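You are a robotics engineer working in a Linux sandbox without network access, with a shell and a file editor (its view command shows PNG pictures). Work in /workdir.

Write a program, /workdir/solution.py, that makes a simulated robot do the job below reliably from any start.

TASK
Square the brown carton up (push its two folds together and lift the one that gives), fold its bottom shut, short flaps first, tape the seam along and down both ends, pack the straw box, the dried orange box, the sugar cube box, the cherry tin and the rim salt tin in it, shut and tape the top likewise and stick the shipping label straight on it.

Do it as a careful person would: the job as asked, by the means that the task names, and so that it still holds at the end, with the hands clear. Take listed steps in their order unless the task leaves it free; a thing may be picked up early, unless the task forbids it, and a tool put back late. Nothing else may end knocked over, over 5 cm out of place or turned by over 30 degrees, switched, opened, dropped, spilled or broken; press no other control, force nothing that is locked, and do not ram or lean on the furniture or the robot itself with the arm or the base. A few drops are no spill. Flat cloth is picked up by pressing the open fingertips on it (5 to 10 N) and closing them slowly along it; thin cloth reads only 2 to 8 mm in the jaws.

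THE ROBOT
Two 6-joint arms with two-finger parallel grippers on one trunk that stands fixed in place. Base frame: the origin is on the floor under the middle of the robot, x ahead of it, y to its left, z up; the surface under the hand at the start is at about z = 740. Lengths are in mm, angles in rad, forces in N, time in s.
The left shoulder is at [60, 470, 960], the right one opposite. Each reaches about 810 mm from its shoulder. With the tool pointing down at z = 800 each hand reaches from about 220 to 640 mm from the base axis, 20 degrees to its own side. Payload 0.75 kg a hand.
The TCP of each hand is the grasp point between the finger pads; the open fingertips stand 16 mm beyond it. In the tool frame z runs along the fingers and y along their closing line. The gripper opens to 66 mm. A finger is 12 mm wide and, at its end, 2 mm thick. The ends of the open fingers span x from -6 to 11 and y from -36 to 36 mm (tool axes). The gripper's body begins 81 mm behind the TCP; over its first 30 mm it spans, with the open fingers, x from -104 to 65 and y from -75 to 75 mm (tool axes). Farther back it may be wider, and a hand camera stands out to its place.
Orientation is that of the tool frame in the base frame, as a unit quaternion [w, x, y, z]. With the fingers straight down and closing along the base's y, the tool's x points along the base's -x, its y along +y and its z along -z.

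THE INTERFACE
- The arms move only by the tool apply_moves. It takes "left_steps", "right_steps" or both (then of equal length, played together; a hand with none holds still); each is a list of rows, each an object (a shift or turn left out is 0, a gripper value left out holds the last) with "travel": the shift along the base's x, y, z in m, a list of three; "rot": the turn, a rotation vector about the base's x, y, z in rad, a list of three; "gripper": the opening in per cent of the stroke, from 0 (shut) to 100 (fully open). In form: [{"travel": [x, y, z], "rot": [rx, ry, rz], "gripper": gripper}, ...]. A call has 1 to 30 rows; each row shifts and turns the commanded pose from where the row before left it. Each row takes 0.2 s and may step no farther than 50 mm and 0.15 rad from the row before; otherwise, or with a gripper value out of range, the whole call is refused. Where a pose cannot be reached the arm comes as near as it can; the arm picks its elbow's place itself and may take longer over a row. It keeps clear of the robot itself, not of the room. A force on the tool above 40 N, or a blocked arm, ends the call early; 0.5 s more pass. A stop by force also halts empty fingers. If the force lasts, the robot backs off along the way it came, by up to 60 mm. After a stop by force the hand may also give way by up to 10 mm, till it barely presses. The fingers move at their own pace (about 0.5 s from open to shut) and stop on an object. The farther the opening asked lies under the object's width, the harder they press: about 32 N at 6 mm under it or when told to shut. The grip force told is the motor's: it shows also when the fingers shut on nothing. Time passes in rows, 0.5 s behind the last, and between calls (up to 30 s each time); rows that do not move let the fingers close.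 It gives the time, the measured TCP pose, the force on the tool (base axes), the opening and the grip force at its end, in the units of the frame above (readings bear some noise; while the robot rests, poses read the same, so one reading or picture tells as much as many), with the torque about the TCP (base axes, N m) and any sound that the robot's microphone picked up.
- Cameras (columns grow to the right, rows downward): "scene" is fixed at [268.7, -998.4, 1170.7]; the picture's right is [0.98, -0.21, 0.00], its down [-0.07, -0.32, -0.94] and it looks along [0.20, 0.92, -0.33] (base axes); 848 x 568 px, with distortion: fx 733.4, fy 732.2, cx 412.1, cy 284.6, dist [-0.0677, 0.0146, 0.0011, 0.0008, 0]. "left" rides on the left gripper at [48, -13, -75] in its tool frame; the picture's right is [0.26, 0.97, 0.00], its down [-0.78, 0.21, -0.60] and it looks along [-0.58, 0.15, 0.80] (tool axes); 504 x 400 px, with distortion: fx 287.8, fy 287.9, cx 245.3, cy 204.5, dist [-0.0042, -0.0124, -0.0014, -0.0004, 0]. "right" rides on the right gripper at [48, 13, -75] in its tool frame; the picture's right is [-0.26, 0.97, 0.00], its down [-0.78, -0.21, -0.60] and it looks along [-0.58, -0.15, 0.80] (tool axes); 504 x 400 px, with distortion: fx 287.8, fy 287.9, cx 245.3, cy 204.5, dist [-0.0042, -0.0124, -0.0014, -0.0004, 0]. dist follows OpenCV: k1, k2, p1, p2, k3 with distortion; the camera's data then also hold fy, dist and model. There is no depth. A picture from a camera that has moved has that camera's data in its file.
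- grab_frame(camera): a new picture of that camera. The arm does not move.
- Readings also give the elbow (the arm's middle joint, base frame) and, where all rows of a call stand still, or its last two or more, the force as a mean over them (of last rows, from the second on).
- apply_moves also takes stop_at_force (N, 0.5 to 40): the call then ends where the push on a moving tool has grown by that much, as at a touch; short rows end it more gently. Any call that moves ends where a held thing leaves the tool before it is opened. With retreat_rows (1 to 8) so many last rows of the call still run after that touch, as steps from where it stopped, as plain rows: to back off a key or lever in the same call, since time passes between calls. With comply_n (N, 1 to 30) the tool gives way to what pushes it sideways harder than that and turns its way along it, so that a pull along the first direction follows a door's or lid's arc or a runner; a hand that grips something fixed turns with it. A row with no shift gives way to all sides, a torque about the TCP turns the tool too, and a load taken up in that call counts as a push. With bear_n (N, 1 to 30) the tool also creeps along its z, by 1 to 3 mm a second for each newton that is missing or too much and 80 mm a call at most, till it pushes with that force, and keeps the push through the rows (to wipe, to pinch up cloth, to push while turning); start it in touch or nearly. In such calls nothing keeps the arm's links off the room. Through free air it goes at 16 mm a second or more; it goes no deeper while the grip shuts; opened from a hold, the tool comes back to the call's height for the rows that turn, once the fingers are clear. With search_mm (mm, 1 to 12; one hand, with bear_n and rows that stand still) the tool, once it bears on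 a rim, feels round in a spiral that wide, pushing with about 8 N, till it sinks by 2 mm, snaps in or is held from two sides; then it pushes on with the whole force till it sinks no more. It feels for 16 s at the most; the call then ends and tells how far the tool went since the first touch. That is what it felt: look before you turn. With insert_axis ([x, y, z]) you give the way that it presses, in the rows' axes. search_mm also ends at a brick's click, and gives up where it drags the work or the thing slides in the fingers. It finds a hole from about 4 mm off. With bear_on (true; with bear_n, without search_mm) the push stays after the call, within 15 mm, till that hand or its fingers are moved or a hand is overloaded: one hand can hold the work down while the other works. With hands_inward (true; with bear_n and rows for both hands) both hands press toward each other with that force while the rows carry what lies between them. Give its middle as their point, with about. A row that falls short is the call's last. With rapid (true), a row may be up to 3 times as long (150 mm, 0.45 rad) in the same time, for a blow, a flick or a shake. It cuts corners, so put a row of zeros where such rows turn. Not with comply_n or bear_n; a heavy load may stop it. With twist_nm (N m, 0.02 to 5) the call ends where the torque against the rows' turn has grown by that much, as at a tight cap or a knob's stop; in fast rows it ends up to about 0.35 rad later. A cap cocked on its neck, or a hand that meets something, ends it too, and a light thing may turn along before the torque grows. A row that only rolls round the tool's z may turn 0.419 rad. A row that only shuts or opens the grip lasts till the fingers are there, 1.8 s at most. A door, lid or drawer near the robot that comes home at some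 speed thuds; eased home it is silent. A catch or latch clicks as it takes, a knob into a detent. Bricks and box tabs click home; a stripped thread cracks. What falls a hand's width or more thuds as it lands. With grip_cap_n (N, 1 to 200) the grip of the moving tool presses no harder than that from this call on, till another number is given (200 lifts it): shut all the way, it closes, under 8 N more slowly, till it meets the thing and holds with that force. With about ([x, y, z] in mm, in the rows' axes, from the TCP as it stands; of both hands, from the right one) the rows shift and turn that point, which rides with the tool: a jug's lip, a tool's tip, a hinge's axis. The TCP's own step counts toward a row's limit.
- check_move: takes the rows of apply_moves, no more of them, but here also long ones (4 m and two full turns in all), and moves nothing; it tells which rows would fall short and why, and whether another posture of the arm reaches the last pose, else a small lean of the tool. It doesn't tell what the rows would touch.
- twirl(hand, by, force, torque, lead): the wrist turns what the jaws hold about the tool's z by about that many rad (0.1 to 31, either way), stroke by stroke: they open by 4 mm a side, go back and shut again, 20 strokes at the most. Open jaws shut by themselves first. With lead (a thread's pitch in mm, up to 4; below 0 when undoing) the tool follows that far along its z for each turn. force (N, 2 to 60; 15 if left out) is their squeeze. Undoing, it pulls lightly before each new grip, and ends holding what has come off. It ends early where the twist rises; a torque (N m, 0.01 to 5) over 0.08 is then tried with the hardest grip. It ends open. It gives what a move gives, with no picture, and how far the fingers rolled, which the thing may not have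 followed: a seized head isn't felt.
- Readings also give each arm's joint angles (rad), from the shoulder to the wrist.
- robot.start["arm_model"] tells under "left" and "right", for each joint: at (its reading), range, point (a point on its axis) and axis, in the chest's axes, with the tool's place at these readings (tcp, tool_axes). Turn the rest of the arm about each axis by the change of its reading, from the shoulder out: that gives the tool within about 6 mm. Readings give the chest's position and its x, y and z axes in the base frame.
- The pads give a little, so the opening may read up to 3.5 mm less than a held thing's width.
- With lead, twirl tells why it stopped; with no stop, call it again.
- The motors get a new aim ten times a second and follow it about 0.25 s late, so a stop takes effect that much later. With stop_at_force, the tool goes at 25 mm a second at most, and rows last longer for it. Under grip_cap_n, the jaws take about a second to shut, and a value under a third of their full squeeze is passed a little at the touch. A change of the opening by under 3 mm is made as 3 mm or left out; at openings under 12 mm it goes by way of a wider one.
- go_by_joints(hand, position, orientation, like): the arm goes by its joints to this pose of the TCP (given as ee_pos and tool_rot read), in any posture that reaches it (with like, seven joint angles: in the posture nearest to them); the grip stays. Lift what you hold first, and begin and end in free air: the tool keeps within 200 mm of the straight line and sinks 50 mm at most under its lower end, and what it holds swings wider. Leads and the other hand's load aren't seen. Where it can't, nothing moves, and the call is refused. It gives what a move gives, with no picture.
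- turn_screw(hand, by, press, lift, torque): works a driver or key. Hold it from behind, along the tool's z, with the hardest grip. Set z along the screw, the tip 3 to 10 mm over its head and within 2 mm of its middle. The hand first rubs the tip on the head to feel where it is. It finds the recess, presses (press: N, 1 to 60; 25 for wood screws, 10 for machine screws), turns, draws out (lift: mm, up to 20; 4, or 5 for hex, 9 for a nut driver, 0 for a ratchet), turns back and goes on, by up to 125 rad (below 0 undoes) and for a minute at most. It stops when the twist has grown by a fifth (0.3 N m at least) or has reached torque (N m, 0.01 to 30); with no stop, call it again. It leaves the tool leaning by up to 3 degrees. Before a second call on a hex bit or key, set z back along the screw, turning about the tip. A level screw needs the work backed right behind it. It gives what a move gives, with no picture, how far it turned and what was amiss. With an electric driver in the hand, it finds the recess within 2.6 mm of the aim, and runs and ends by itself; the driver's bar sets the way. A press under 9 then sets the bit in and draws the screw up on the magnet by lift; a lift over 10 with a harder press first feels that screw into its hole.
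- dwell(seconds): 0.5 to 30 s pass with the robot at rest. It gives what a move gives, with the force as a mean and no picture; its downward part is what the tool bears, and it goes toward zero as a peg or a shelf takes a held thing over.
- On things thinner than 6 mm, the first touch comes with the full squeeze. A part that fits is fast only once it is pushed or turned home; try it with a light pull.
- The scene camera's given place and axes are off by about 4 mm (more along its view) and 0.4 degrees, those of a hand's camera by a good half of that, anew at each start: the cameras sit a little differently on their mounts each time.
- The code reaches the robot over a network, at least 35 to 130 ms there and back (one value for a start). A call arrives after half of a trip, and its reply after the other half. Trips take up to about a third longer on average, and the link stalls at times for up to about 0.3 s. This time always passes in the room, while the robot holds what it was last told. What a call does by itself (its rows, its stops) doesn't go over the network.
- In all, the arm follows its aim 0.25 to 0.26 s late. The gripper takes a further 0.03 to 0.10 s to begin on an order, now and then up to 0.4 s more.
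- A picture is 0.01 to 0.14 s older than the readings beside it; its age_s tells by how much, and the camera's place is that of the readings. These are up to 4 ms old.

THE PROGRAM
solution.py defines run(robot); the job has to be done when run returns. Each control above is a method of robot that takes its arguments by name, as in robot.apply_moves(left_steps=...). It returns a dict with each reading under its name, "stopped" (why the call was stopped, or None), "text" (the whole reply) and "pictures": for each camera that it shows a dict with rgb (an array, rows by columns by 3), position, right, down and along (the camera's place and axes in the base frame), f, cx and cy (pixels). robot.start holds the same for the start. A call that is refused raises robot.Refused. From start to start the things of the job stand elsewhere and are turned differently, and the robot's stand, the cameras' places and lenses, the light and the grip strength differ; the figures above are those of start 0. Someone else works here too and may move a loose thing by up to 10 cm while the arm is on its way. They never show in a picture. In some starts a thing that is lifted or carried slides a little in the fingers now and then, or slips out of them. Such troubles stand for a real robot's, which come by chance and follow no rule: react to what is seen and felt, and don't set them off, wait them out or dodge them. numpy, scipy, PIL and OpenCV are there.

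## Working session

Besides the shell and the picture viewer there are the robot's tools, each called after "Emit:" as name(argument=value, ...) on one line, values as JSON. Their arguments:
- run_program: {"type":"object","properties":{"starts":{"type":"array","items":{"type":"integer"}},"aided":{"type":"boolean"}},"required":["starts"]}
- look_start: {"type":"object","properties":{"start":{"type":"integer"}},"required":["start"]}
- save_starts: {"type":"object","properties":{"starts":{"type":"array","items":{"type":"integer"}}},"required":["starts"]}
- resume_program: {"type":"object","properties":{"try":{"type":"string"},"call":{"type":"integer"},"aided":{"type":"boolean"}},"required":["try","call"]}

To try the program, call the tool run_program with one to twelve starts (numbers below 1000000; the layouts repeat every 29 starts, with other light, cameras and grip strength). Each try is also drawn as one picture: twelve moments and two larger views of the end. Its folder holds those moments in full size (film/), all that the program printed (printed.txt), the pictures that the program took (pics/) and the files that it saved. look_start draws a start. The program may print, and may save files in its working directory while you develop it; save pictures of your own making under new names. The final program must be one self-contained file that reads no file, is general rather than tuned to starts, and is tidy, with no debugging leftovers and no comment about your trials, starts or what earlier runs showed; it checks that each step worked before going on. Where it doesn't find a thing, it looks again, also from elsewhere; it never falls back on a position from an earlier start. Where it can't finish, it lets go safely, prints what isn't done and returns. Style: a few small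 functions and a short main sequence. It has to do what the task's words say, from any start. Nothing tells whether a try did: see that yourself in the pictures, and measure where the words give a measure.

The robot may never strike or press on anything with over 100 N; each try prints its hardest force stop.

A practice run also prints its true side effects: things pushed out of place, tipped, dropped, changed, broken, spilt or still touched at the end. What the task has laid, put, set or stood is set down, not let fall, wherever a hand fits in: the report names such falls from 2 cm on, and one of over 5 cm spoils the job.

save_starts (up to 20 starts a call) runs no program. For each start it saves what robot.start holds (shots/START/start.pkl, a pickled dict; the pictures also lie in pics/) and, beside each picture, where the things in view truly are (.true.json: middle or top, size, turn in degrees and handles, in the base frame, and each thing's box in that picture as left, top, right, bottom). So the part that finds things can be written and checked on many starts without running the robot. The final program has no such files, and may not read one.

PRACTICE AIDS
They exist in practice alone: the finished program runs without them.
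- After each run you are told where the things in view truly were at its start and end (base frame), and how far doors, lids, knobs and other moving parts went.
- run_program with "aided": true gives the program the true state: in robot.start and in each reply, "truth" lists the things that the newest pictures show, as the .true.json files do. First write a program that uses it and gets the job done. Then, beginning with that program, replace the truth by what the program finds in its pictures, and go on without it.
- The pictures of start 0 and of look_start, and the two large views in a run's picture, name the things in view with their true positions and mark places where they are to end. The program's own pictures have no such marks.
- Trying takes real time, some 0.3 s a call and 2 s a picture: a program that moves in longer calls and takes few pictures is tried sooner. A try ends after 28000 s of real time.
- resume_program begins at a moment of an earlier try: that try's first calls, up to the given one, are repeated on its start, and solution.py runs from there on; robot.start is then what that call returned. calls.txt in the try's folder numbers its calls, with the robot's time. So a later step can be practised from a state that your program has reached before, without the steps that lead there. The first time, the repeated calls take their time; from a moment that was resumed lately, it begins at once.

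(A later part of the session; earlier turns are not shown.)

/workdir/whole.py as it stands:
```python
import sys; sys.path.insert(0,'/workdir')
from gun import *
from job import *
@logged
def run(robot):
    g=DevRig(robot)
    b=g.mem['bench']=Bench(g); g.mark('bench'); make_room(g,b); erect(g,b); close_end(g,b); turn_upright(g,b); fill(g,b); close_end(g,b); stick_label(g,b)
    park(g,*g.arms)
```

```bash
cd /workdir && wc -l core.py see.py steps.py job.py dev.py gun.py whole.py fake.py && cat core.py
```

```text
   687 core.py
   281 see.py
   582 steps.py
   368 job.py
    97 dev.py
    48 gun.py
     8 whole.py
    88 fake.py
  2159 total
import cv2
import numpy as np
from scipy.ndimage import map_coordinates
from scipy.optimize import least_squares
from scipy.spatial.transform import Rotation

X, Y, Z = np.eye(3)
TABLE = 740.0


class Failed(Exception):
    """A step that could not be done."""


def persist(tries, step, recover):
    """Do a step; each time that it fails, recover and begin it again."""
    for attempt in range(tries - 1):
        try:
            return step(attempt)
        except Failed as trouble:
            print(f"Trying again, as {trouble}.")
            recover()
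    return step(tries - 1)


# ---------------------------------------------------------------- geometry

def vec(*values):
    return np.array(values, float)


def unit(v):
    return np.asarray(v, float) / np.linalg.norm(v)


def rot(vector):
    return cv2.Rodrigues(np.asarray(vector, float))[0]


def turn(axis, degrees):
    return rot(unit(axis) * np.radians(degrees))


def rotvec(matrix):
    return Rotation.from_matrix(matrix).as_rotvec()


def cos(degrees):
    return np.cos(np.radians(degrees))


def sin(degrees):
    return np.sin(np.radians(degrees))


def level(degrees):
    return vec(cos(degrees), sin(degrees), 0)


def bearing(v):
    return np.degrees(np.arctan2(v[1], v[0]))


def pose(position=(0, 0, 0), axes=np.eye(3)):
    m = np.eye(4)
    m[:3, :3], m[:3, 3] = axes, position
    return m


def inverse(m):
    return pose(-m[:3, :3].T @ m[:3, 3], m[:3, :3].T)


def apply(m, points):
    return np.asarray(points, float) @ m[:3, :3].T + m[:3, 3]


def shifted(m, by):
    return pose(m[:3, 3] + by, m[:3, :3])


def axes_from(z, x=None, y=None):
    """Axes with the given z and with x (or y) as near as may be to the one given."""
    z = unit(z)
    y = unit(np.cross(z, x)) if x is not None else unit(y - z * (z @ y))
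    return np.column_stack([np.cross(y, z), y, z])


def between(a, b, t):
    return pose(a[:3, 3] + (b[:3, 3] - a[:3, 3]) * t, rot(rotvec(b[:3, :3] @ a[:3, :3].T) * t) @ a[:3, :3])


def gap(a, b):
    """Distance (mm) and angle (rad) between two poses."""
    return np.linalg.norm(a[:3, 3] - b[:3, 3]), np.linalg.norm(rotvec(b[:3, :3] @ a[:3, :3].T))


# ---------------------------------------------------------------- the arms

UPPER_ARM, FOREARM, HAND, CRANK = 305.94, 300.0, 199.7, 0.1974
LOW = vec(-3.054, -1.815, 0.035, -3.054, -1.833, -3.054)
HIGH = vec(3.054, 1.222, 3.107, 3.054, 2.199, 3.054)
SOFTNESS = vec(0.33, 0.33, 0.25, 0.7, 0.4, 3.0)     # of the joints, in degrees per N m
STROKE = 66.0


class Arm:
    """Kinematics of one arm, the errors of its readings and what it was last told."""

    def __init__(self, name, side):
        self.name, self.side = name, side
        self.shoulder = vec(60, 470 * side, 960)
        self.camera = pose((48, -13 * side, -75), axes_from((-0.577, 0.154 * side, 0.802), x=(0.257 * side, 0.966, 0)))
        self.offset = np.zeros(6)       # true joint angles less the read ones
        self.mount = np.zeros(6)        # the camera's true place on the hand less the given one
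        self.tip = np.zeros(3)          # the fingers' true place on the hand less the given one
        self.bias = np.zeros(6)         # learned part of how far the joints trail everywhere
        self.trim = np.zeros(6)         # and in the present posture
        self.slack = np.zeros(6)        # which way each joint last moved, -1 to 1
        self.load = np.zeros(3)         # the force that the tool is to exert
        self.adrift = False             # whether its command is known only roughly
        self.read = self.q = self.aim = None

    def chain(self, q):
        """Tool pose, and a point on and the direction of each joint's axis."""
        base = rot(-self.side * q[0] * Z)
        elbow = self.shoulder + base @ rot(Y * (q[1] + CRANK)) @ Z * UPPER_ARM
        fore = base @ rot(Y * (q[1] + q[2]))
        wrist = elbow + fore[:, 2] * FOREARM
        rolled = fore @ rot(-self.side * q[3] * Z)
        tool = rolled @ rot(Y * q[4]) @ rot(-self.side * q[5] * Z)
        points = np.array([self.shoulder, self.shoulder, elbow, wrist, wrist, wrist])
        axes = np.array([-self.side * Z, base[:, 1], base[:, 1],
                         -self.side * fore[:, 2], rolled[:, 1], -self.side * tool[:, 2]])
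        return pose(wrist + tool[:, 2] * HAND, tool), points, axes

    def nominal(self, q):
        return self.chain(q)[0]

    def forward(self, q):
        return self.nominal(q) @ pose(self.tip)

    def solutions(self, tool, margin=0.08):
        """The elbow-up joint angles that give this tool pose, within the joints' ranges."""
        w = apply(tool, -self.tip - Z * HAND) - self.shoulder
        d = np.linalg.norm(w)
        if not 120 < d < UPPER_ARM + FOREARM - 3:
            return []
        heading, slope = np.arctan2(w[1], w[0]), np.arctan2(np.hypot(w[0], w[1]), w[2])
        upper = slope - np.arccos((UPPER_ARM ** 2 + d * d - FOREARM ** 2) / (2 * UPPER_ARM * d)) - CRANK
        fore = slope + np.arccos((FOREARM ** 2 + d * d - UPPER_ARM ** 2) / (2 * FOREARM * d))
        m = (rot(heading * Z) @ rot(fore * Y)).T @ tool[:3, :3]
        found = []
        for s in (1, -1):
            q = vec(-self.side * heading, upper, fore - upper, -self.side * np.arctan2(s * m[1, 2], s * m[0, 2]),
                    s * np.arccos(np.clip(m[2, 2], -1, 1)), -self.side * np.arctan2(s * m[2, 1], -s * m[2, 0]))
            if (q - self.offset > LOW + margin).all() and (q - self.offset < HIGH - margin).all():
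                found.append(q)
        return found

    def solve(self, tool, near):
        found = self.solutions(tool)
        if not found:
            raise Failed(f"the {self.name} arm cannot reach {np.round(tool[:3, 3])}")
        return min(found, key=lambda q: np.abs(q - near).sum())

    def weight_torques(self, q):
        """Torque (N m) of the arm's own weight about the shoulder and the elbow."""
        tool, (shoulder, _, elbow, wrist, _, _), axes = self.chain(q)
        ahead = np.cross(axes[1], Z) * 9.81e-3
        hand, fore = wrist + tool[:3, 2] * 75, (elbow + wrist) / 2
        return (ahead @ (0.56 * (elbow - shoulder) + 0.75 * (fore - shoulder) + hand - shoulder),
                ahead @ (0.75 * (fore - elbow) + hand - elbow))

    def true_joints(self, read):
        return read + self.offset + vec(0, np.radians(0.025) * (self.weight_torques(read)[0] - 6), 0, 0, 0, 0)

    def aim_for(self, q, slack):
        """The pose to command so that, after sag, friction and load, the joints truly stand at q."""
        shoulder, elbow = self.weight_torques(q)
        tool, points, axes = self.chain(q)
        wrist = axes @ np.cross(Z, tool[:3, 2])
        sag = vec(0, -0.18 * shoulder, -0.08 * elbow, -0.55 * wrist[3], -0.35 * wrist[4], 0)
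        friction = vec(0.2, 0.44 + 0.08 * abs(shoulder), 0.45, 0.17, 0.21, 0.24)
        strain = SOFTNESS * (np.cross(axes, tool[:3, 3] - points) @ self.load) / 1000
        lead = np.radians(sag + friction * slack + strain) + self.bias + self.trim
        return self.nominal(2 * q - self.true_joints(q) + lead)

    @property
    def goal(self):
        """Where the tool is meant to be."""
        return self.forward(self.q)

    @property
    def tool(self):
        """Where the tool truly is."""
        return self.forward(self.true_joints(self.read))


class Rig:
    """Both arms and the cameras, in true coordinates."""

    def __init__(self, robot):
        self.robot = robot
        self.left, self.right = self.arms = Arm("left", 1), Arm("right", -1)
        self.tones, self.heard = {}, ""
        self.take(robot.start)
        for arm in self.arms:
            self.jump(arm, parked(arm))

    def take(self, reply):
        if "left_ee_pos" in reply:
            self.reply = reply
            for arm in self.arms:
                arm.read = np.delete(reply[arm.name + "_joint angles"], 2).astype(float)
        return reply

    def call(self, control, **arguments):
        reply = getattr(self.robot, control)(**arguments)
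        self.heard += "".join(line for line in reply["text"].splitlines() if line.startswith("heard"))
        return self.take(reply)

    def drive(self, arms, control, **arguments):
        """A call that moves these arms, and has to run to its end."""
        try:
            reply = self.call(control, **arguments)
            trouble = reply["stopped"] or "out of reach" in reply["text"] and "out of reach"
        except self.robot.Refused as refusal:
            trouble = refusal
        if trouble:
            for arm in arms:
                self.resync(arm)
            raise Failed(f"a move was cut short ({trouble})")

    def jump(self, arm, q):
        """Go far by the robot's own planner, which also makes its command known."""
        arm.q, arm.slack, arm.trim = q, np.sign(q - arm.read), np.zeros(6)
        arm.aim, arm.adrift = arm.aim_for(q, arm.slack), False
        self.drive([arm], "go_by_joints", hand=arm.name, position=arm.aim[:3, 3].tolist(), like=np.insert(q, 2, 0).tolist(),
                   orientation=np.roll(Rotation.from_matrix(arm.aim[:3, :3]).as_quat(), 1).tolist())

    def resync(self, arm):
        arm.q, arm.slack, arm.trim, arm.load = arm.true_joints(arm.read), np.zeros(6), np.zeros(6), np.zeros(3)
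        arm.aim, arm.adrift = arm.aim_for(arm.q, arm.slack), True

    def width(self, arm):
        return self.reply[arm.name + "_grip_width"]

    def force(self, arm):
        return np.array(self.reply[arm.name + "_force"], float)

    def look(self, arm=None):
        """A new picture from a hand's camera, or from the scene's."""
        name = arm.name if arm else "scene"
        view = View(self.call("grab_frame", camera=name)["pictures"][name], arm)
        self.tones.setdefault(name, view.balance(self.tones.get(name)))
        return view

    def play(self, tracks, grips=None, loads=None, **options):
        """Run through lists of joint angles, one row each, easing into the loads."""
        count = max(len(track) for track in tracks.values())
        for first in range(0, count, 30):
            steps = {}
            for arm, track in tracks.items():
                rows = steps[arm.name + "_steps"] = []
                for i in range(first, min(first + 30, count)):
                    q = track[min(i, len(track) - 1)]
                    arm.slack = np.clip(arm.slack + (q - arm.q) / 0.004, -1, 1)
                    arm.trim = arm.trim * np.exp(-np.abs(q - arm.q) / 0.1)
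                    if loads and arm in loads:
                        arm.load = arm.load + (loads[arm] - arm.load) / (count - i)
                    aim = arm.aim_for(q, arm.slack)
                    distance, angle = gap(arm.aim, aim)
                    aim = between(arm.aim, aim, min(1, 49.5 / max(distance, 1), 0.149 / max(angle, 0.01)))
                    rows.append({"travel": ((aim[:3, 3] - arm.aim[:3, 3]) / 1000).tolist(),
                                 "rot": rotvec(aim[:3, :3] @ arm.aim[:3, :3].T).tolist()})
                    if grips and arm in grips:
                        rows[-1]["gripper"] = float(np.clip(100 * grips[arm] / STROKE, 0, 100))
                    arm.q, arm.aim = q, aim
            self.drive(tracks, "apply_moves", **steps, **options)

    def move(self, ways, speed=120, grips=None, **options):
        """Move the tools in straight lines through their lists of poses, in step with each other."""
        tracks = {arm: [arm.q] for arm in ways}
        for poses in zip(*ways.values()):
            starts = [arm.forward(tracks[arm][-1]) for arm in ways]
            longest = max(max(d, 330 * a) for d, a in map(gap, starts, poses))
            count = max(1, int(np.ceil(longest / (0.2 * speed))))
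            for arm, start, end in zip(ways, starts, poses):
                for i in range(count):
                    tracks[arm].append(arm.solve(between(start, end, (i + 1) / count), tracks[arm][-1]))
        self.play({arm: track[1:] for arm, track in tracks.items()}, grips, **options)

    def go(self, arm, *poses, grip=None, **options):
        self.move({arm: poses}, grips=None if grip is None else {arm: grip}, **options)

    def swing(self, targets, grips=None, speed=190):
        """Move to the given joint angles through joint space."""
        tracks = {}
        for arm, q in targets.items():
            if arm.adrift or q[4] * arm.q[4] < 0.03:
                self.jump(arm, q)
            fine = [arm.forward(arm.q + (q - arm.q) * t) for t in np.linspace(0, 1, 13)]
            longest = 12 * max(max(d, 330 * a) for d, a in map(gap, fine, fine[1:]))
            count = int(max(longest, 200 * np.abs(q - arm.q).max()) / (0.2 * speed)) + 1
            tracks[arm] = [arm.q + (q - arm.q) * (i + 1) / count for i in range(count)]
        self.play(tracks, grips)

    def grip(self, arm, width, **options):
        self.play({arm: [arm.q]}, {arm: width}, **options)

    def bear(self, loads, rows=4):
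        """Where the tools stand, come to exert these forces."""
        self.play({arm: [arm.q] * rows for arm in loads}, loads=loads)

    def settle(self, *arms, within=1.2):
        """In free air, take out what the joints still trail."""
        for _ in range(3):
            late = [arm for arm in arms if gap(arm.tool, arm.goal)[0] > within]
            if not late:
                return
            for arm in late:
                error = arm.q - arm.true_joints(arm.read)
                off = np.abs(error) > 0.0015
                arm.bias = arm.bias + 0.1 * error
                arm.trim = arm.trim + off * np.where(error * arm.slack > 0, 0.8, 0.4) * error
                arm.slack = np.where(off, np.sign(error), arm.slack)
            self.play({arm: [arm.q] for arm in late})


# ---------------------------------------------------------------- pictures

CARD_WARMTH = 0.35      # log(red / blue) of the carton, above the table's


class View:
    """A picture, with the true place of the camera that took it."""

    def __init__(self, picture, arm=None):
        self.rgb, self.arm = picture["rgb"], arm
        self.matrix = np.array([[picture["f"], 0, picture["cx"]], [0, picture["fy"], picture["cy"]], [0, 0, 1]])
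        self.dist = np.array(picture["dist"], float)
        self.pose = pose(picture["position"], axes_from(picture["along"], x=picture["right"]))
        if arm:
            self.read = arm.read
            self.on_hand = inverse(arm.nominal(arm.read)) @ self.pose
            self.place()
        smooth = cv2.GaussianBlur(self.rgb.astype(np.float32), (0, 0), 0.7) + 4
        red, green, blue = np.log(smooth).transpose(2, 0, 1)
        self.warm, self.green, self.bright = red - blue, green - (red + blue) / 2, smooth.max(2)

    def place(self):
        """Work out a hand camera's true pose from what is known of its arm's errors."""
        arm = self.arm
< truncated lines 365-395 >
...= ramp(share, 0.25, 0.65) * ramp(astray / np.maximum(share, 0.5), 0.5, 0.3) * ramp(self.bright, 18, 30)
        return inside, (1 - inside) * ramp(self.bright, 45, 60)

    def project(self, points, camera=None):
        camera = self.pose if camera is None else camera
        c = (np.asarray(points, float) - camera[:3, 3]) @ camera[:3, :3]
        depth = np.maximum(c[..., 2], 5)
        x, y = c[..., 0] / depth, c[..., 1] / depth
        k1, k2, p1, p2, k3 = self.dist
        r2 = np.minimum(x * x + y * y, 1.6)
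        scale = 1 + r2 * (k1 + r2 * (k2 + r2 * k3))
        u = x * scale + 2 * p1 * x * y + p2 * (r2 + 2 * x * x)
        v = y * scale + p1 * (r2 + 2 * y * y) + 2 * p2 * x * y
        return np.stack([u, v], -1) * self.matrix[[0, 1], [0, 1]] + self.matrix[:2, 2]

    def sample(self, image, points, outside=0):
        uv = self.project(points)
        return map_coordinates(image, [uv[..., 1], uv[..., 0]], order=1, cval=outside)

    def on_level(self, pixels, z):
        flat = cv2.undistortPoints(np.asarray(pixels, float).reshape(-1, 1, 2), self.matrix, self.dist).reshape(-1, 2)
        rays = np.c_[flat, np.ones(len(flat))] @ self.pose[:3, :3].T
        return self.pose[:3, 3] + rays * ((z - self.pose[2, 3]) / rays[:, 2:])


# ---------------------------------------------------------------- fitting shapes to pictures

CUBE = np.array([[i, j, k] for i in (-0.5, 0.5) for j in (-0.5, 0.5) for k in (-0.5, 0.5)])


def block(centre, size, axes=np.eye(3)):
    return np.asarray(centre, float) + (CUBE * size) @ axes.T


def drum(centre, diameter, height):
    ring = np.linspace(0, 360, 32, endpoint=False)
    return centre + np.array([(cos(a) * diameter / 2, sin(a) * diameter / 2, z * height) for a in ring for z in (-0.5, 0.5)])


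def ramp(image, low, high):
    return np.clip((image - low) / (high - low), 0, 1)


def hulls(view, parts, camera=None):
    """The picture of convex parts: their corners' pixels, the order round each, and the mask of all."""
    pixels = view.project(parts, camera)
    rings = [cv2.convexHull(p.astype(np.float32), returnPoints=False)[:, 0] for p in pixels]
    mask = np.zeros(view.bright.shape, np.uint8)
    for p, ring in zip(pixels, rings):
        cv2.fillConvexPoly(mask, np.round(p[ring] * 8).astype(np.int32), 1, shift=3)
    return pixels, rings, cv2.morphologyEx(mask, cv2.MORPH_CLOSE, np.ones((5, 5), np.uint8))


def spots(parts, marks):
    """Points on edges, each given as part, corner, next corner and share of the way."""
    part, first, second = marks[:, :3].astype(int).T
    return parts[part, first] * (1 - marks[:, 3:]) + parts[part, second] * marks[:, 3:]


def outline(view, parts, camera=None, spacing=6):
    """Marks along the parts' common outline, with their pixels and outward normals."""
    pixels, rings, mask = hulls(view, parts, camera)
    marks, normals = [(0, 0, 0, 0)], [(0, 0)]
    for part, (p, ring) in enumerate(zip(pixels, rings)):
        for i, j in zip(ring, np.roll(ring, -1)):
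            edge = p[j] - p[i]
            length = np.linalg.norm(edge)
            if 0.5 * spacing < length < 2000:
                normal = vec(edge[1], -edge[0]) / length
                count = max(1, int(length / spacing))
                marks += [(part, i, j, (k + 0.5) / count) for k in range(count)]
                normals += [normal * np.sign(normal @ (p[i] - p.mean(0)))] * count
    marks, normals = np.array(marks, float)[1:], np.array(normals, float)[1:]
    at = view.project(spots(parts, marks), camera)
    beyond = at + 2 * normals
    keep = map_coordinates(mask, [beyond[:, 1], beyond[:, 0]], order=0, cval=1) == 0
    return marks[keep], at[keep], normals[keep]


def find_steps(inside, outside, at, normals, reach):
    """Along each normal, the pixel where 'inside' gives way to 'outside', and whether there is one."""
    along = np.arange(-reach - 3, reach + 3.1, 0.5)
    line = at[:, None] + normals[:, None] * along[None, :, None]
    ins, outs = (map_coordinates(image, [line[..., 1], line[..., 0]], order=1) for image in (inside, outside))
    ins, outs = (np.lib.stride_tricks.sliding_window_view(a, 13, axis=1) for a in (ins, outs))
    score = ins[..., :5].mean(2) * outs[..., 8:].mean(2)
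    best = np.argmax(score * (1 - 0.2 * np.abs(along[6:-6]) / reach), 1)
    rows = np.arange(len(at))
    share = ins[rows, best] / (ins[rows, best] + outs[rows, best] + 1e-3)
    return score[rows, best] > 0.5, at + normals * (along[best + 6] + (share.sum(1) - 6.5) / 2)[:, None]


def fit(pictures, build, start, sigma, reaches, spacing=6):
    """Adjust the numbers of a shape, build(numbers), until its outline lies on the pictures' edges.

    Each picture is a view, its images of inside and outside, and which of the parts they show.
    Returns the numbers and the share of the outline's visible marks that found their edge."""
    numbers = np.array(start, float)
    for reach in reaches:
        parts, matches, seen = build(numbers), [], 0
        for view, (inside, outside), which in pictures:
            marks, at, normals = outline(view, parts[which], spacing=spacing)
            if len(marks):
                found, edge = find_steps(inside, outside, at, normals, reach)
                matches.append((view, which, marks[found], edge[found], normals[found]))
                seen += (map_coordinates(inside + outside, [at[:, 1], at[:, 0]], order=0) > 0.5).sum()

        def misses(x):
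            shape = build(x)
            return np.concatenate([((view.project(spots(shape[which], marks)) - edge) * normals).sum(1)
                                   for view, which, marks, edge, normals in matches] + [(x - start) / sigma])

        numbers = least_squares(misses, numbers, loss="soft_l1", f_scale=max(0.5, reach / 8),
                                x_scale=sigma, max_nfev=8).x
    return numbers, (np.abs(misses(numbers)[:-len(numbers)]) < 1.5).sum() / max(seen, 25)


def agreement(view, inside, outside, parts):
    """The share of the parts' visible outline that lies on an edge of the picture; 1 if next to none is visible."""
    _, at, normals = outline(view, parts)
    found, edge = find_steps(inside, outside, at, normals, 3)
    seen = (map_coordinates(inside + outside, [at[:, 1], at[:, 0]], order=0) > 0.5).sum()
    return (found & (np.linalg.norm(edge - at, axis=1) < 2)).sum() / seen if seen > 30 else 1


def layers(views, colours, which=slice(None)):
    return [(view, colours(view), which) for view in views]


def search(views, parts, colours, headings, allowed=None):
    """The score, and the x, y and heading, at which these parts cover the most of their colour with the least round them."""
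    xs, ys, height = np.arange(80, 880, 4.0), np.arange(-740, 720, 4.0), parts[..., 2].mean()
    grid = np.stack([*np.meshgrid(xs, ys, indexing="ij"), np.full((len(xs), len(ys)), TABLE + height)], -1)
    inside, outside = np.sum([[view.sample(image, grid) for image in colours(view)] for view in views], 0)
    evidence = (inside / np.maximum(inside + outside, 1)).astype(np.float32)
    half, best = int(np.abs(parts[..., :2]).max() / 2.8) + 7, (-1, None)
    for heading in headings:
        mask = np.zeros((2 * half + 1,) * 2, np.uint8)
        for corners in parts @ turn(Z, heading).T:
            cv2.fillConvexPoly(mask, cv2.convexHull(np.round(corners[:, 1::-1] / 4 + half).astype(np.int32)), 1)
        rim = cv2.dilate(mask, cv2.getStructuringElement(cv2.MORPH_ELLIPSE, (13, 13))) - mask
        score = cv2.filter2D(evidence, -1, mask / mask.sum() - rim / rim.sum(), borderType=cv2.BORDER_CONSTANT)
        if allowed:
            score[~allowed(grid[..., :2])] = -1
        i, j = np.unravel_index(score.argmax(), score.shape)
        if score[i, j] > best[0]:
            best = score[i, j], vec(xs[i], ys[j], heading)
    return best


# ---------------------------------------------------------------- the carton's shape

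LENGTH, WIDTH, BOARD, FLAP = 240.0, 170.0, 3.6, 86.0
HINGE_HEIGHTS = 51.0, 47.0      # of the long and the short flaps, from the walls' middle


def carton_parts(square, bottom=(0, 0, 0, 0), top=(0, 0, 0, 0)):
    """Walls and flaps round the carton's middle: x along it, y across it, z to its top.

    square is the angle at the folds; the flaps' angles go front, right, back, left, and 90 is shut."""
    across = vec(-cos(square), sin(square), 0) * WIDTH / 2
    corners = [X * LENGTH / 2 - across, -X * LENGTH / 2 - across, -X * LENGTH / 2 + across, X * LENGTH / 2 + across]
    parts = []
    for i in range(4):
        first, second = corners[i], corners[(i + 1) % 4]
        span, along, height = np.linalg.norm(second - first), unit(second - first), HINGE_HEIGHTS[i % 2]
        inward = vec(along[1], -along[0], 0)
        middle = (first + second - inward * BOARD) / 2
        parts.append(block(middle, (span, BOARD, 2 * height), np.column_stack([along, inward, Z])))
        for end, angle in ((-Z, bottom[i]), (Z, top[i])):
            out, face = end * cos(angle) + inward * sin(angle), inward * cos(angle) - end * sin(angle)
            parts.append(block(middle + end * height + out * FLAP / 2, (span - 4, BOARD, FLAP),
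                               np.column_stack([along, face, out])))
    return np.array(parts)


def on_table(x, y, heading, z=0):
    return pose((x, y, TABLE + z), turn(Z, heading))


LYING = np.column_stack([Y, Z, X])      # the carton on its front wall, its top away from the robot
FLAT = apply(pose(Z * (BOARD + WIDTH / 2 * sin(2)), LYING), carton_parts(2))
FINGERTIPS = np.array([[(x, side * (STROKE / 2 + y), z)
                        for z, xs, ys in ((16, (-1.2, 8.6), (0, 1.5)), (-6, (-7, 12.9), (1, 11.7)))
                        for x in xs for y in ys] for side in (1, -1)])


# ---------------------------------------------------------------- finding the flat carton, and calibrating on it

def fit_fingers(arm, views):
    """Find the camera's place on the hand from where the open fingertips show."""
    for reach in (18, 8, 4, 3):
        matches = []
        for view in views:
            view.place()
            marks, at, normals = outline(view, FINGERTIPS, view.mounted, spacing=4)
            light = ramp(view.bright / np.percentile(view.bright[:150], 70), 0.35, 0.8)
            found, edge = find_steps(1 - light, light, at, normals, reach)
            found &= spots(FINGERTIPS, marks)[:, 2] > -4
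            matches.append((view, spots(FINGERTIPS, marks[found]), edge[found], normals[found]))

        def misses(x):
            return np.concatenate([((view.project(points, shifted(view.mounted, x - arm.mount[:3])) - edge) * normals)
                                   .sum(1) for view, points, edge, normals in matches] + [x / 2.5])

        arm.mount[:3] = least_squares(misses, arm.mount[:3], loss="soft_l1", f_scale=0.5).x


def fit_arms(arms, views, place):
    """Find the errors of the arms' readings, and the flat carton's place, from pictures of it."""
    spread = np.r_[np.radians([1, 0.7, 0.7, 2, 2, 2, 0.25, 0.25, 0.25]), 1.5, 1.5, 1.5]
    sigma, start = np.r_[100, 100, 20, spread, spread], np.r_[place, np.zeros(24)]
    numbers, images = start, [view.cardboard() for view in views]

    def adopt(x):
        for arm, errors in zip(arms, x[3:].reshape(2, -1)):
            arm.offset, arm.mount[3:], arm.tip = np.split(errors, (6, 9))
        for view in views:
            view.place()
        return apply(on_table(*x[:3]), FLAT)

    for reach in (36, 24, 12, 6, 3, 3):
        parts, matches = adopt(numbers), []
        for view, (inside, outside) in zip(views, images):
            marks, at, normals = outline(view, parts, spacing=9)
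            found, edge = find_steps(inside, outside, at, normals, reach)
            matches.append((view, marks[found], edge[found], normals[found]))

        def misses(x):
            shape = adopt(x)
            return np.concatenate([((view.project(spots(shape, marks)) - edge) * normals).sum(1)
                                   for view, marks, edge, normals in matches] + [2 * (x - start) / sigma])

        numbers = least_squares(misses, numbers, loss="soft_l1", f_scale=max(0.5, reach / 8),
                                x_scale=sigma, max_nfev=5).x
    parts = adopt(numbers)
    return numbers[:3], sorted(agreement(view, *image, parts) for view, image in zip(views, images))[2]


DOWN = turn(Y, 180)


def viewpoint(arm, eye, target, down):
    """The tool pose that puts the camera at eye, with target above the picture's middle."""
    axes = axes_from(np.subtract(target, eye), y=np.asarray(down, float)) @ turn(X, -10)
    return pose(eye, axes) @ inverse(arm.camera)


def parked(arm):
    return arm.solve(pose((290, 440 * arm.side, 1100), turn(Z, -20 * arm.side) @ DOWN), vec(0, 0, 1.5, 0, 1.5, 0))


def park(rig, *arms):
    rig.swing({arm: parked(arm) for arm in arms}, {arm: STROKE for arm in arms})


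def varied_postures(arm, target, count):
    """Joint angles that show the target to the arm's camera and differ as much as may be."""
    chance, found = np.random.default_rng(0), []
    for _ in range(1500):
        eye = chance.uniform((220, -60, 1040), (480, 430, 1260)) * (1, arm.side, 1)
        tool = viewpoint(arm, eye, target, turn(Z, chance.uniform(-180, 180)) @ X)
        if tool[2, 3] > 980 and tool[0, 3] < 500 and tool[2, 2] < -0.3:
            found += [q for q in arm.solutions(tool, 0.35) if q[4] > 0.35 and abs(q[3]) < 1.5 and abs(q[5]) < 2]
    found, chosen = np.array(found), [parked(arm)]
    for _ in range(count):
        apart = np.linalg.norm((found[:, None] - np.array(chosen)) * (3, 3, 2, 1, 1, 0.7), axis=2).min(1)
        chosen.append(found[apart.argmax()])
    return sorted(chosen[1:], key=lambda q: q[5])


def overview(rig, arm, across):
    tool = viewpoint(arm, (330, 170 * arm.side + across, 1230), (440, across, TABLE), X)
    rig.swing({arm: min(arm.solutions(tool), key=lambda q: -q[4], default=arm.q)})
    view = rig.look(arm)
    park(rig, arm)
    return view


def survey(rig):
    """Find the flat carton and calibrate both arms on it. Returns its pose, and the pictures."""
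    views = []
    for across in (0, 150, -150):
        views += [overview(rig, arm, across) for arm in rig.arms]
        score, place = search(views, FLAT, View.cardboard, range(-45, 46, 3))
        if score > 0.5:
            break
    else:
        raise Failed("the flat carton was not found")
    for arm in rig.arms:
        for q in varied_postures(arm, vec(*place[:2], TABLE), 8):
            rig.swing({arm: q})
            views.append(rig.look(arm))
        park(rig, arm)
        fit_fingers(arm, [view for view in views if view.arm is arm])
    views.append(overview(rig, rig.left, across))
    place, agreed = fit_arms(rig.arms, views, place)
    for arm in rig.arms:
        arm.q = arm.true_joints(arm.q)
    print('survey agreement', round(agreed, 2))
    if agreed < 0.55:
        raise Failed("the pictures of the flat carton do not agree")
    return on_table(*place), views
```

```bash
cd /workdir && cat see.py
```

```text
from core import *
from operator import itemgetter, methodcaller


# ---------------------------------------------------------------- the things on the table

class Thing:
    """Something that lies on the table: how it looks, the room that it takes and where it was last seen."""

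    def __init__(self, name, parts, colours, headings, span, bulk=None, least=0.3):
        self.name, self.colours, self.span, self.bulk, self.least = name, colours, span, bulk, least
        self.shapes = [(np.array(parts), headings)]
        self.parts, self.headings = self.shapes[0]
        self.pose, self.floor = None, 0

    @property
    def size(self):
        return np.ptp(self.parts, axis=(0, 1))

    def solids(self):
        return [(self.pose @ pose(centre), size) for centre, size in self.bulk or [(Z * self.size[2] / 2, self.size)]]

    @property
    def tumbled(self):
        return self.parts is not self.shapes[0][0]

    def rim(self, at):
        return apply(at, lattice(self.size * (-0.5, -0.5, 0.3), self.size * (0.5, 0.5, 0.3), 15))

    def allowed(self, grid):
        """Where it may be: near its last place, or else within its span of y and short of the leaflet."""
        if self.pose is not None:
            return np.linalg.norm(grid - self.pose[:2, 3], axis=-1) < 140
        return (self.span[0] < grid[..., 1]) & (grid[..., 1] < self.span[1]) & (grid[..., 0] < self.span[2])

    def find(self, views, tumbled=False):
        """True if the pictures show it. Glare may hide its colour but for its edges, so its last place is tried too."""
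        last = vec(0, 0, 0) if self.pose is None else vec(*self.pose[:2, 3], bearing(self.pose[:3, 0]))
        best = self.least, None, None
        self.dbg = 0, last, 0
        for i, (parts, headings) in enumerate(self.shapes if tumbled else self.shapes[:1]):
            score, guess = search(views, parts, self.colours, headings, self.allowed)
            for start in [guess] * int(score > self.least - 0.05) + [last] * (self.pose is not None):
                place, matched = fit(layers(views, self.colours), lambda x: apply(on_table(*x, self.floor), parts),
                                     start, vec(30, 30, 30), (12, 6, 3, 3), 4)
                if matched - 0.2 * (i > 0) > best[0]:
                    best = matched - 0.2 * (i > 0), place, (parts, headings); self.dbg = score, place, matched
        _, place, shape = best
        if shape:
            self.parts, self.headings = shape
            self.pose = on_table(*place[:2], last[2] + (place[2] - last[2] + 90) % 180 - 90, self.floor)
        return shape is not None


class Item(Thing):
    """A box or a tin. Its slot tells where it goes, along and across the carton, and how the hand has to lean there."""

    def __init__(self, name, size, tint, slot):
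        (length, width, height), headings = size, range(-90, 90, 10)
        if length == width:
            shapes = [(drum(0 * Z, width, height), [0]), (drum(0 * Z, width, height)[:, [0, 2, 1]], headings)]
        else:
            shapes = [(block(0 * Z, sides), headings) for sides in (size, (length, height, width), (width, height, length))]
        super().__init__(name, [], methodcaller("tinted", *tint), None, (-160, 720, 800))
        self.shapes = [(np.array([corners + Z * corners[:, 2].max()]), headings) for corners, headings in shapes]
        (self.parts, self.headings), self.tint, self.slot = self.shapes[0], np.array(tint), slot

    @property
    def round(self):
        return len(self.headings) == 1


def all_items():
    return [Item("straw box", (140, 36, 26), (-0.62, 0.2), (-40, -40, 15)),
            Item("dried orange box", (85, 52, 34), (1.14, 0.03), (-68, 40, 28)),
            Item("sugar cube box", (70, 46, 30), (-0.36, -0.4), (18, 40, 0)),
            Item("cherry tin", (52, 52, 40), (0.91, -0.54), (87, 48, -26)),
            Item("rim salt tin", (54, 54, 28), (0, 0.46), (66, -42, -14))]


def red(view):
    inside = ramp(-view.green, 0.08, 0.22) * ramp(view.bright, 22, 35)
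    return inside, (1 - inside) * ramp(view.bright, 45, 60)


GUN_PARTS = np.array([np.tile(block((-88, -17, 0), (129, 19.5, 35.5)), (8, 1)), drum(vec(36.5, 9.5, 0), 108, 48)])


def tape_gun():
    bulk = [((-88, -17, 24), (130, 20, 48)), ((36, 9, 29), (100, 100, 58)), ((115, -35, 29), (80, 56, 58))]
    handle, hub = GUN_PARTS[0] + Z * 29, drum(vec(36.5, 9.5, 55), 74, 3)
    return Thing("tape gun", [handle, hub], red, range(-50, 51, 5), (-560, -150, 700), bulk, 0.55)


def paper(view):
    white = ramp(view.warm, 0.0, -0.1) * ramp(np.abs(view.green), 0.2, 0.1) * ramp(view.bright, 70, 110)
    return white, 1 - white


LABEL = vec(114, 76, 0.2)


def shipping_label():
    return Thing("shipping label", [block(Z * 75, LABEL)], paper, range(-60, 61, 5), (-700, -250, 670), [((12, 0, 38), (138, 100, 76))])


def aim_camera(arm, target, offsets):
    """Joint angles that show the target from the first of these offsets that the arm reaches."""
    for offset in offsets:
        for down in (X, turn(Z, -45 * arm.side) @ X, turn(Z, 45 * arm.side) @ X):
            tool = viewpoint(arm, target + offset, target, down)
            if ease(arm, [tool]) > 0.15:
                return arm.solve(tool, parked(arm))
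    raise Failed(f"the {arm.name} camera cannot be aimed at {np.round(target)}")


def look_at(rig, arm, x, y):
    """A picture of this place on the table, from over the carton's height."""
    target = vec(x, y, TABLE)
    back = (arm.shoulder + X * 150 - target) * (1, 1, 0)
    rig.swing({arm: aim_camera(arm, target, [back * share + Z * 380 for share in np.arange(0.1, 1, 0.1)])}, {arm: STROKE})
    return rig.look(arm)


def seek(rig, thing, tumbled=False):
    """Look straight at the thing, from where it was last seen or else from where it shows on its side of the table."""
    arm, last = rig.left if thing.span[1] > 0 else rig.right, thing.pose
    for spot in None, (450, 330), (580, 150), (600, 450), (350, 520), (330, 200), (560, -50), (350, -50):
        if spot:
            thing.pose, thing.floor, tumbled = None, 0, True
            thing.find([look_at(rig, arm, spot[0], spot[1] * arm.side)], True)
        views = []
        for by in [] if thing.pose is None else [(0, 0), (-45, 30), (-45, -30)]:
            views.append(look_at(rig, arm, *thing.pose[:2, 3] + by))
            expected = thing.pose
            if thing.find(views[-2:], tumbled) and gap(expected, thing.pose)[0] < 40:
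                return
    thing.pose = last
    raise Failed(f"the {thing.name} was not found")


def gun_in_hand(rig):
    """The pose of the hand on the gun, from the red handle and the amber roll as its camera sees them."""
    view = rig.look(rig.right)
    red, amber = ramp(-view.green, 0.12, 0.3), ramp(view.warm + view.green, 0.55, 0.9)

    def grip(x):
        return pose(x[:3], turn(Z, x[3]) @ turn(Y, -x[4]) @ turn(X, 180))

    x, matched = fit([(view, (red, 1 - red), slice(1)), (view, (amber, 1 - amber), slice(1, 2))],
                     lambda x: apply(view.tool @ inverse(grip(x)), GUN_PARTS),
                     vec(-51, -17, -3, 0, 46), vec(8, 1, 4, 1, 10), (30, 15, 8, 4, 4))
    rig.dbg = x, matched
    if matched < 0.2 or not 25 < x[4] < 62:
        raise Failed("the tape gun does not sit well in the hand")
    return grip(x)


def label_at(rig, expected, pivot, droop):
    """The label's pose, from the left camera, if it were not bent down at the pivot by about this angle."""
    def placed(x):
        return expected @ pose(pivot + (*x[:2], 0), turn(Z, x[2]))

    for offset in (-130, 110, 230), (-60, 190, 220):
        rig.swing({rig.left: aim_camera(rig.left, expected[:3, 3], [offset + vec(-0.6, 1, 0) * more for more in (0, 40, 80)])},
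                  {rig.left: STROKE})
        x, matched = fit(layers([rig.look(rig.left)], paper),
                         lambda x: apply(placed(x) @ pose(axes=turn(Y, x[3])), [block(-pivot, LABEL)]),
                         vec(0, 0, 0, droop), vec(5, 5, 6, 1 + droop / 6), (30, 15, 7, 3, 3), 4)
        rig.dbg = x, matched; print('label', x, matched)
        if matched > 0.35:
            return placed(x) @ pose(-pivot)
    raise Failed("the shipping label is not where it should be")


OPEN, SHORT_SHUT, SHUT = (0, 0, 0, 0), (0, 78, 0, 78), (90, 90, 90, 90)


def locate(rig, guess, uppers=(OPEN,), arms=None, squares=(90,)):
    """Look at the carton. Returns its pose, the angle at its folds and the likeliest angles of the flaps at its z end."""
    lying, arms, views = guess[2, 1] > 0.5, arms or rig.arms, []
    lower = [90 * (guess[2, 3] < TABLE + 70 and not lying)] * 4

    def placed(x):
        height = TABLE + BOARD + WIDTH / 2 * sin(x[3]) if lying else guess[2, 3]
        return pose((*guess[:2, 3] + x[:2], height), turn(Z, x[2]) @ guess[:3, :3])

    def fitted(*start):
        return fit(layers(views, View.cardboard), lambda x: apply(placed(x), carton_parts(x[3], lower, x[4:])),
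                   vec(*start), vec(30, 30, 10, 10, 4, 4, 4, 4), (30, 15, 7, 3, 3), 9)

    for back, aside, lookers in (60, 230, arms), (130, 120, arms[-1:]), (-20, 290, arms):
        offsets = [vec(-back - more, aside + more, 330) for more in (0, 50, 100)]
        rig.swing({arm: aim_camera(arm, guess[:3, 3], offsets * vec(1, arm.side, 1)) for arm in lookers},
                  {arm: STROKE for arm in lookers})
        views += [rig.look(arm) for arm in lookers]
        if len(views) > 1:
            x, matched = fitted(0, 0, 0, squares[0], *uppers[0])
            if matched < 0.62:
                x, matched = max((fitted(dx, dy, 0, square, *uppers[0]) for square in squares
                                  for dx in (-60, 0, 60) for dy in (-60, 0, 60)), key=itemgetter(1))
            others = [fitted(*x[:4], *upper) for upper in uppers[1:]]
            print('  locate', round(matched, 2), [round(o[1], 2) for o in others])
            x, matched = max([(x, matched)] + [other for other in others if other[1] > matched + 0.04], key=itemgetter(1))
            rig.dbg = x, matched
            if matched > 0.5:
                return placed(x), x[3], x[4:]
    raise Failed("the carton was not found where it should be")


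def shows_inside(rig, carton, item):
    """True if the item's colour shows in the open carton. Paled by glare it counts too, unless it then looks like cardboard."""
    tints = [1.15 * item.tint] + [0.4 * item.tint - (0.12, 0)] * int(abs(item.tint[1]) > 0.1)
    floor = apply(carton, lattice((-115, -80, -20), (115, 80, -20), 3))
    for along in item.slot[0], -60, 60:
        target = apply(carton, (along, 0, 0))
        back = unit((rig.left.shoulder - target) * (1, 1, 0))
        rig.swing({rig.left: aim_camera(rig.left, target, [back * by + Z * 330 for by in range(40, 200, 30)])}, {rig.left: STROKE})
        view = rig.look(rig.left)
        share = max((view.sample(view.tinted(*tint)[0], floor) > 0.9).mean() for tint in tints)
        print('  inside', item.name, round(share, 3))
        if share > 0.01:
            return True
    return False


# ---------------------------------------------------------------- reach and room

def stretch(arm, tool):
    return np.linalg.norm(apply(tool, -Z * HAND) - arm.shoulder)


def ease(arm, poses):
    """How far (rad, or dm of reach) the arm stays from its limits on the way through these poses."""
    margin, last = 1, None
    for tool in poses:
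        found = [q for q in arm.solutions(tool, 0) if q[4] > 0]
        if not found or last is not None and np.abs(found[0] - last).max() > 2:
            return -1
        last = found[0]
        margin = min(margin, (605 - stretch(arm, tool)) / 100, last[4] - 0.1,
                     *(last - arm.offset - LOW), *(HIGH - last + arm.offset))
    return margin


def easiest(arm, ways, enough=0.3):
    """The first of these lists of poses that the arm follows with ease, or else the easiest."""
    return max(ways, key=lambda poses: min(enough, ease(arm, poses)))


def higher(arm, tool, height):
    """So much higher, and nearer to the shoulder where the arm would not reach."""
    out = apply(tool, -Z * HAND) + Z * height - arm.shoulder
    excess = np.linalg.norm(out[:2]) - np.sqrt(max(592 ** 2 - out[2] ** 2, 0))
    return shifted(tool, Z * height - unit(out * (1, 1, 0)) * max(excess, 0))


def lattice(low, high, spacing=25):
    axes = [np.linspace(a, b, int(np.ceil((b - a) / spacing)) + 1) for a, b in zip(low, high)]
    return np.stack(np.meshgrid(*axes), -1).reshape(-1, 3)


PLATFORM = pose((32, 0, 683)), (300, 1600, 300)      # that the arms stand on
HAND_BODY = np.vstack([lattice((-22, -75, -105), (22, 75, -78), 30), lattice((45, -30, -97), (65, 30, -75), 30),
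                       lattice((-104, -22, -135), (-60, 22, -97), 44), lattice((-30, -30, -225), (30, 30, -105), 60)])
FINGER = np.array([(x, y, z) for z, xs, thick in ((16, (-1.2, 8.6), 2), (5, (-4, 11), 7), (-6, (-7, 13), 12),
                                                  (-28, (-17, 20), 17), (-50, (-27, 27), 20)) for x in xs for y in (0, thick)])


def hand_at(tool, opening):
    finger = FINGER + Y * opening / 2
    return apply(tool, np.vstack([HAND_BODY, finger, finger * (1, -1, 1)]))


def clearance(points, solids):
    """The least distance from the points to the boxes, each a pose and a size; below 0 inside one."""
    least = 1000
    for centre, size in solids:
        beyond = np.abs(apply(inverse(centre), points)) - np.divide(size, 2)
        least = min(least, (np.linalg.norm(np.maximum(beyond, 0), axis=-1) + np.minimum(beyond.max(-1), 0)).min())
    return least
```

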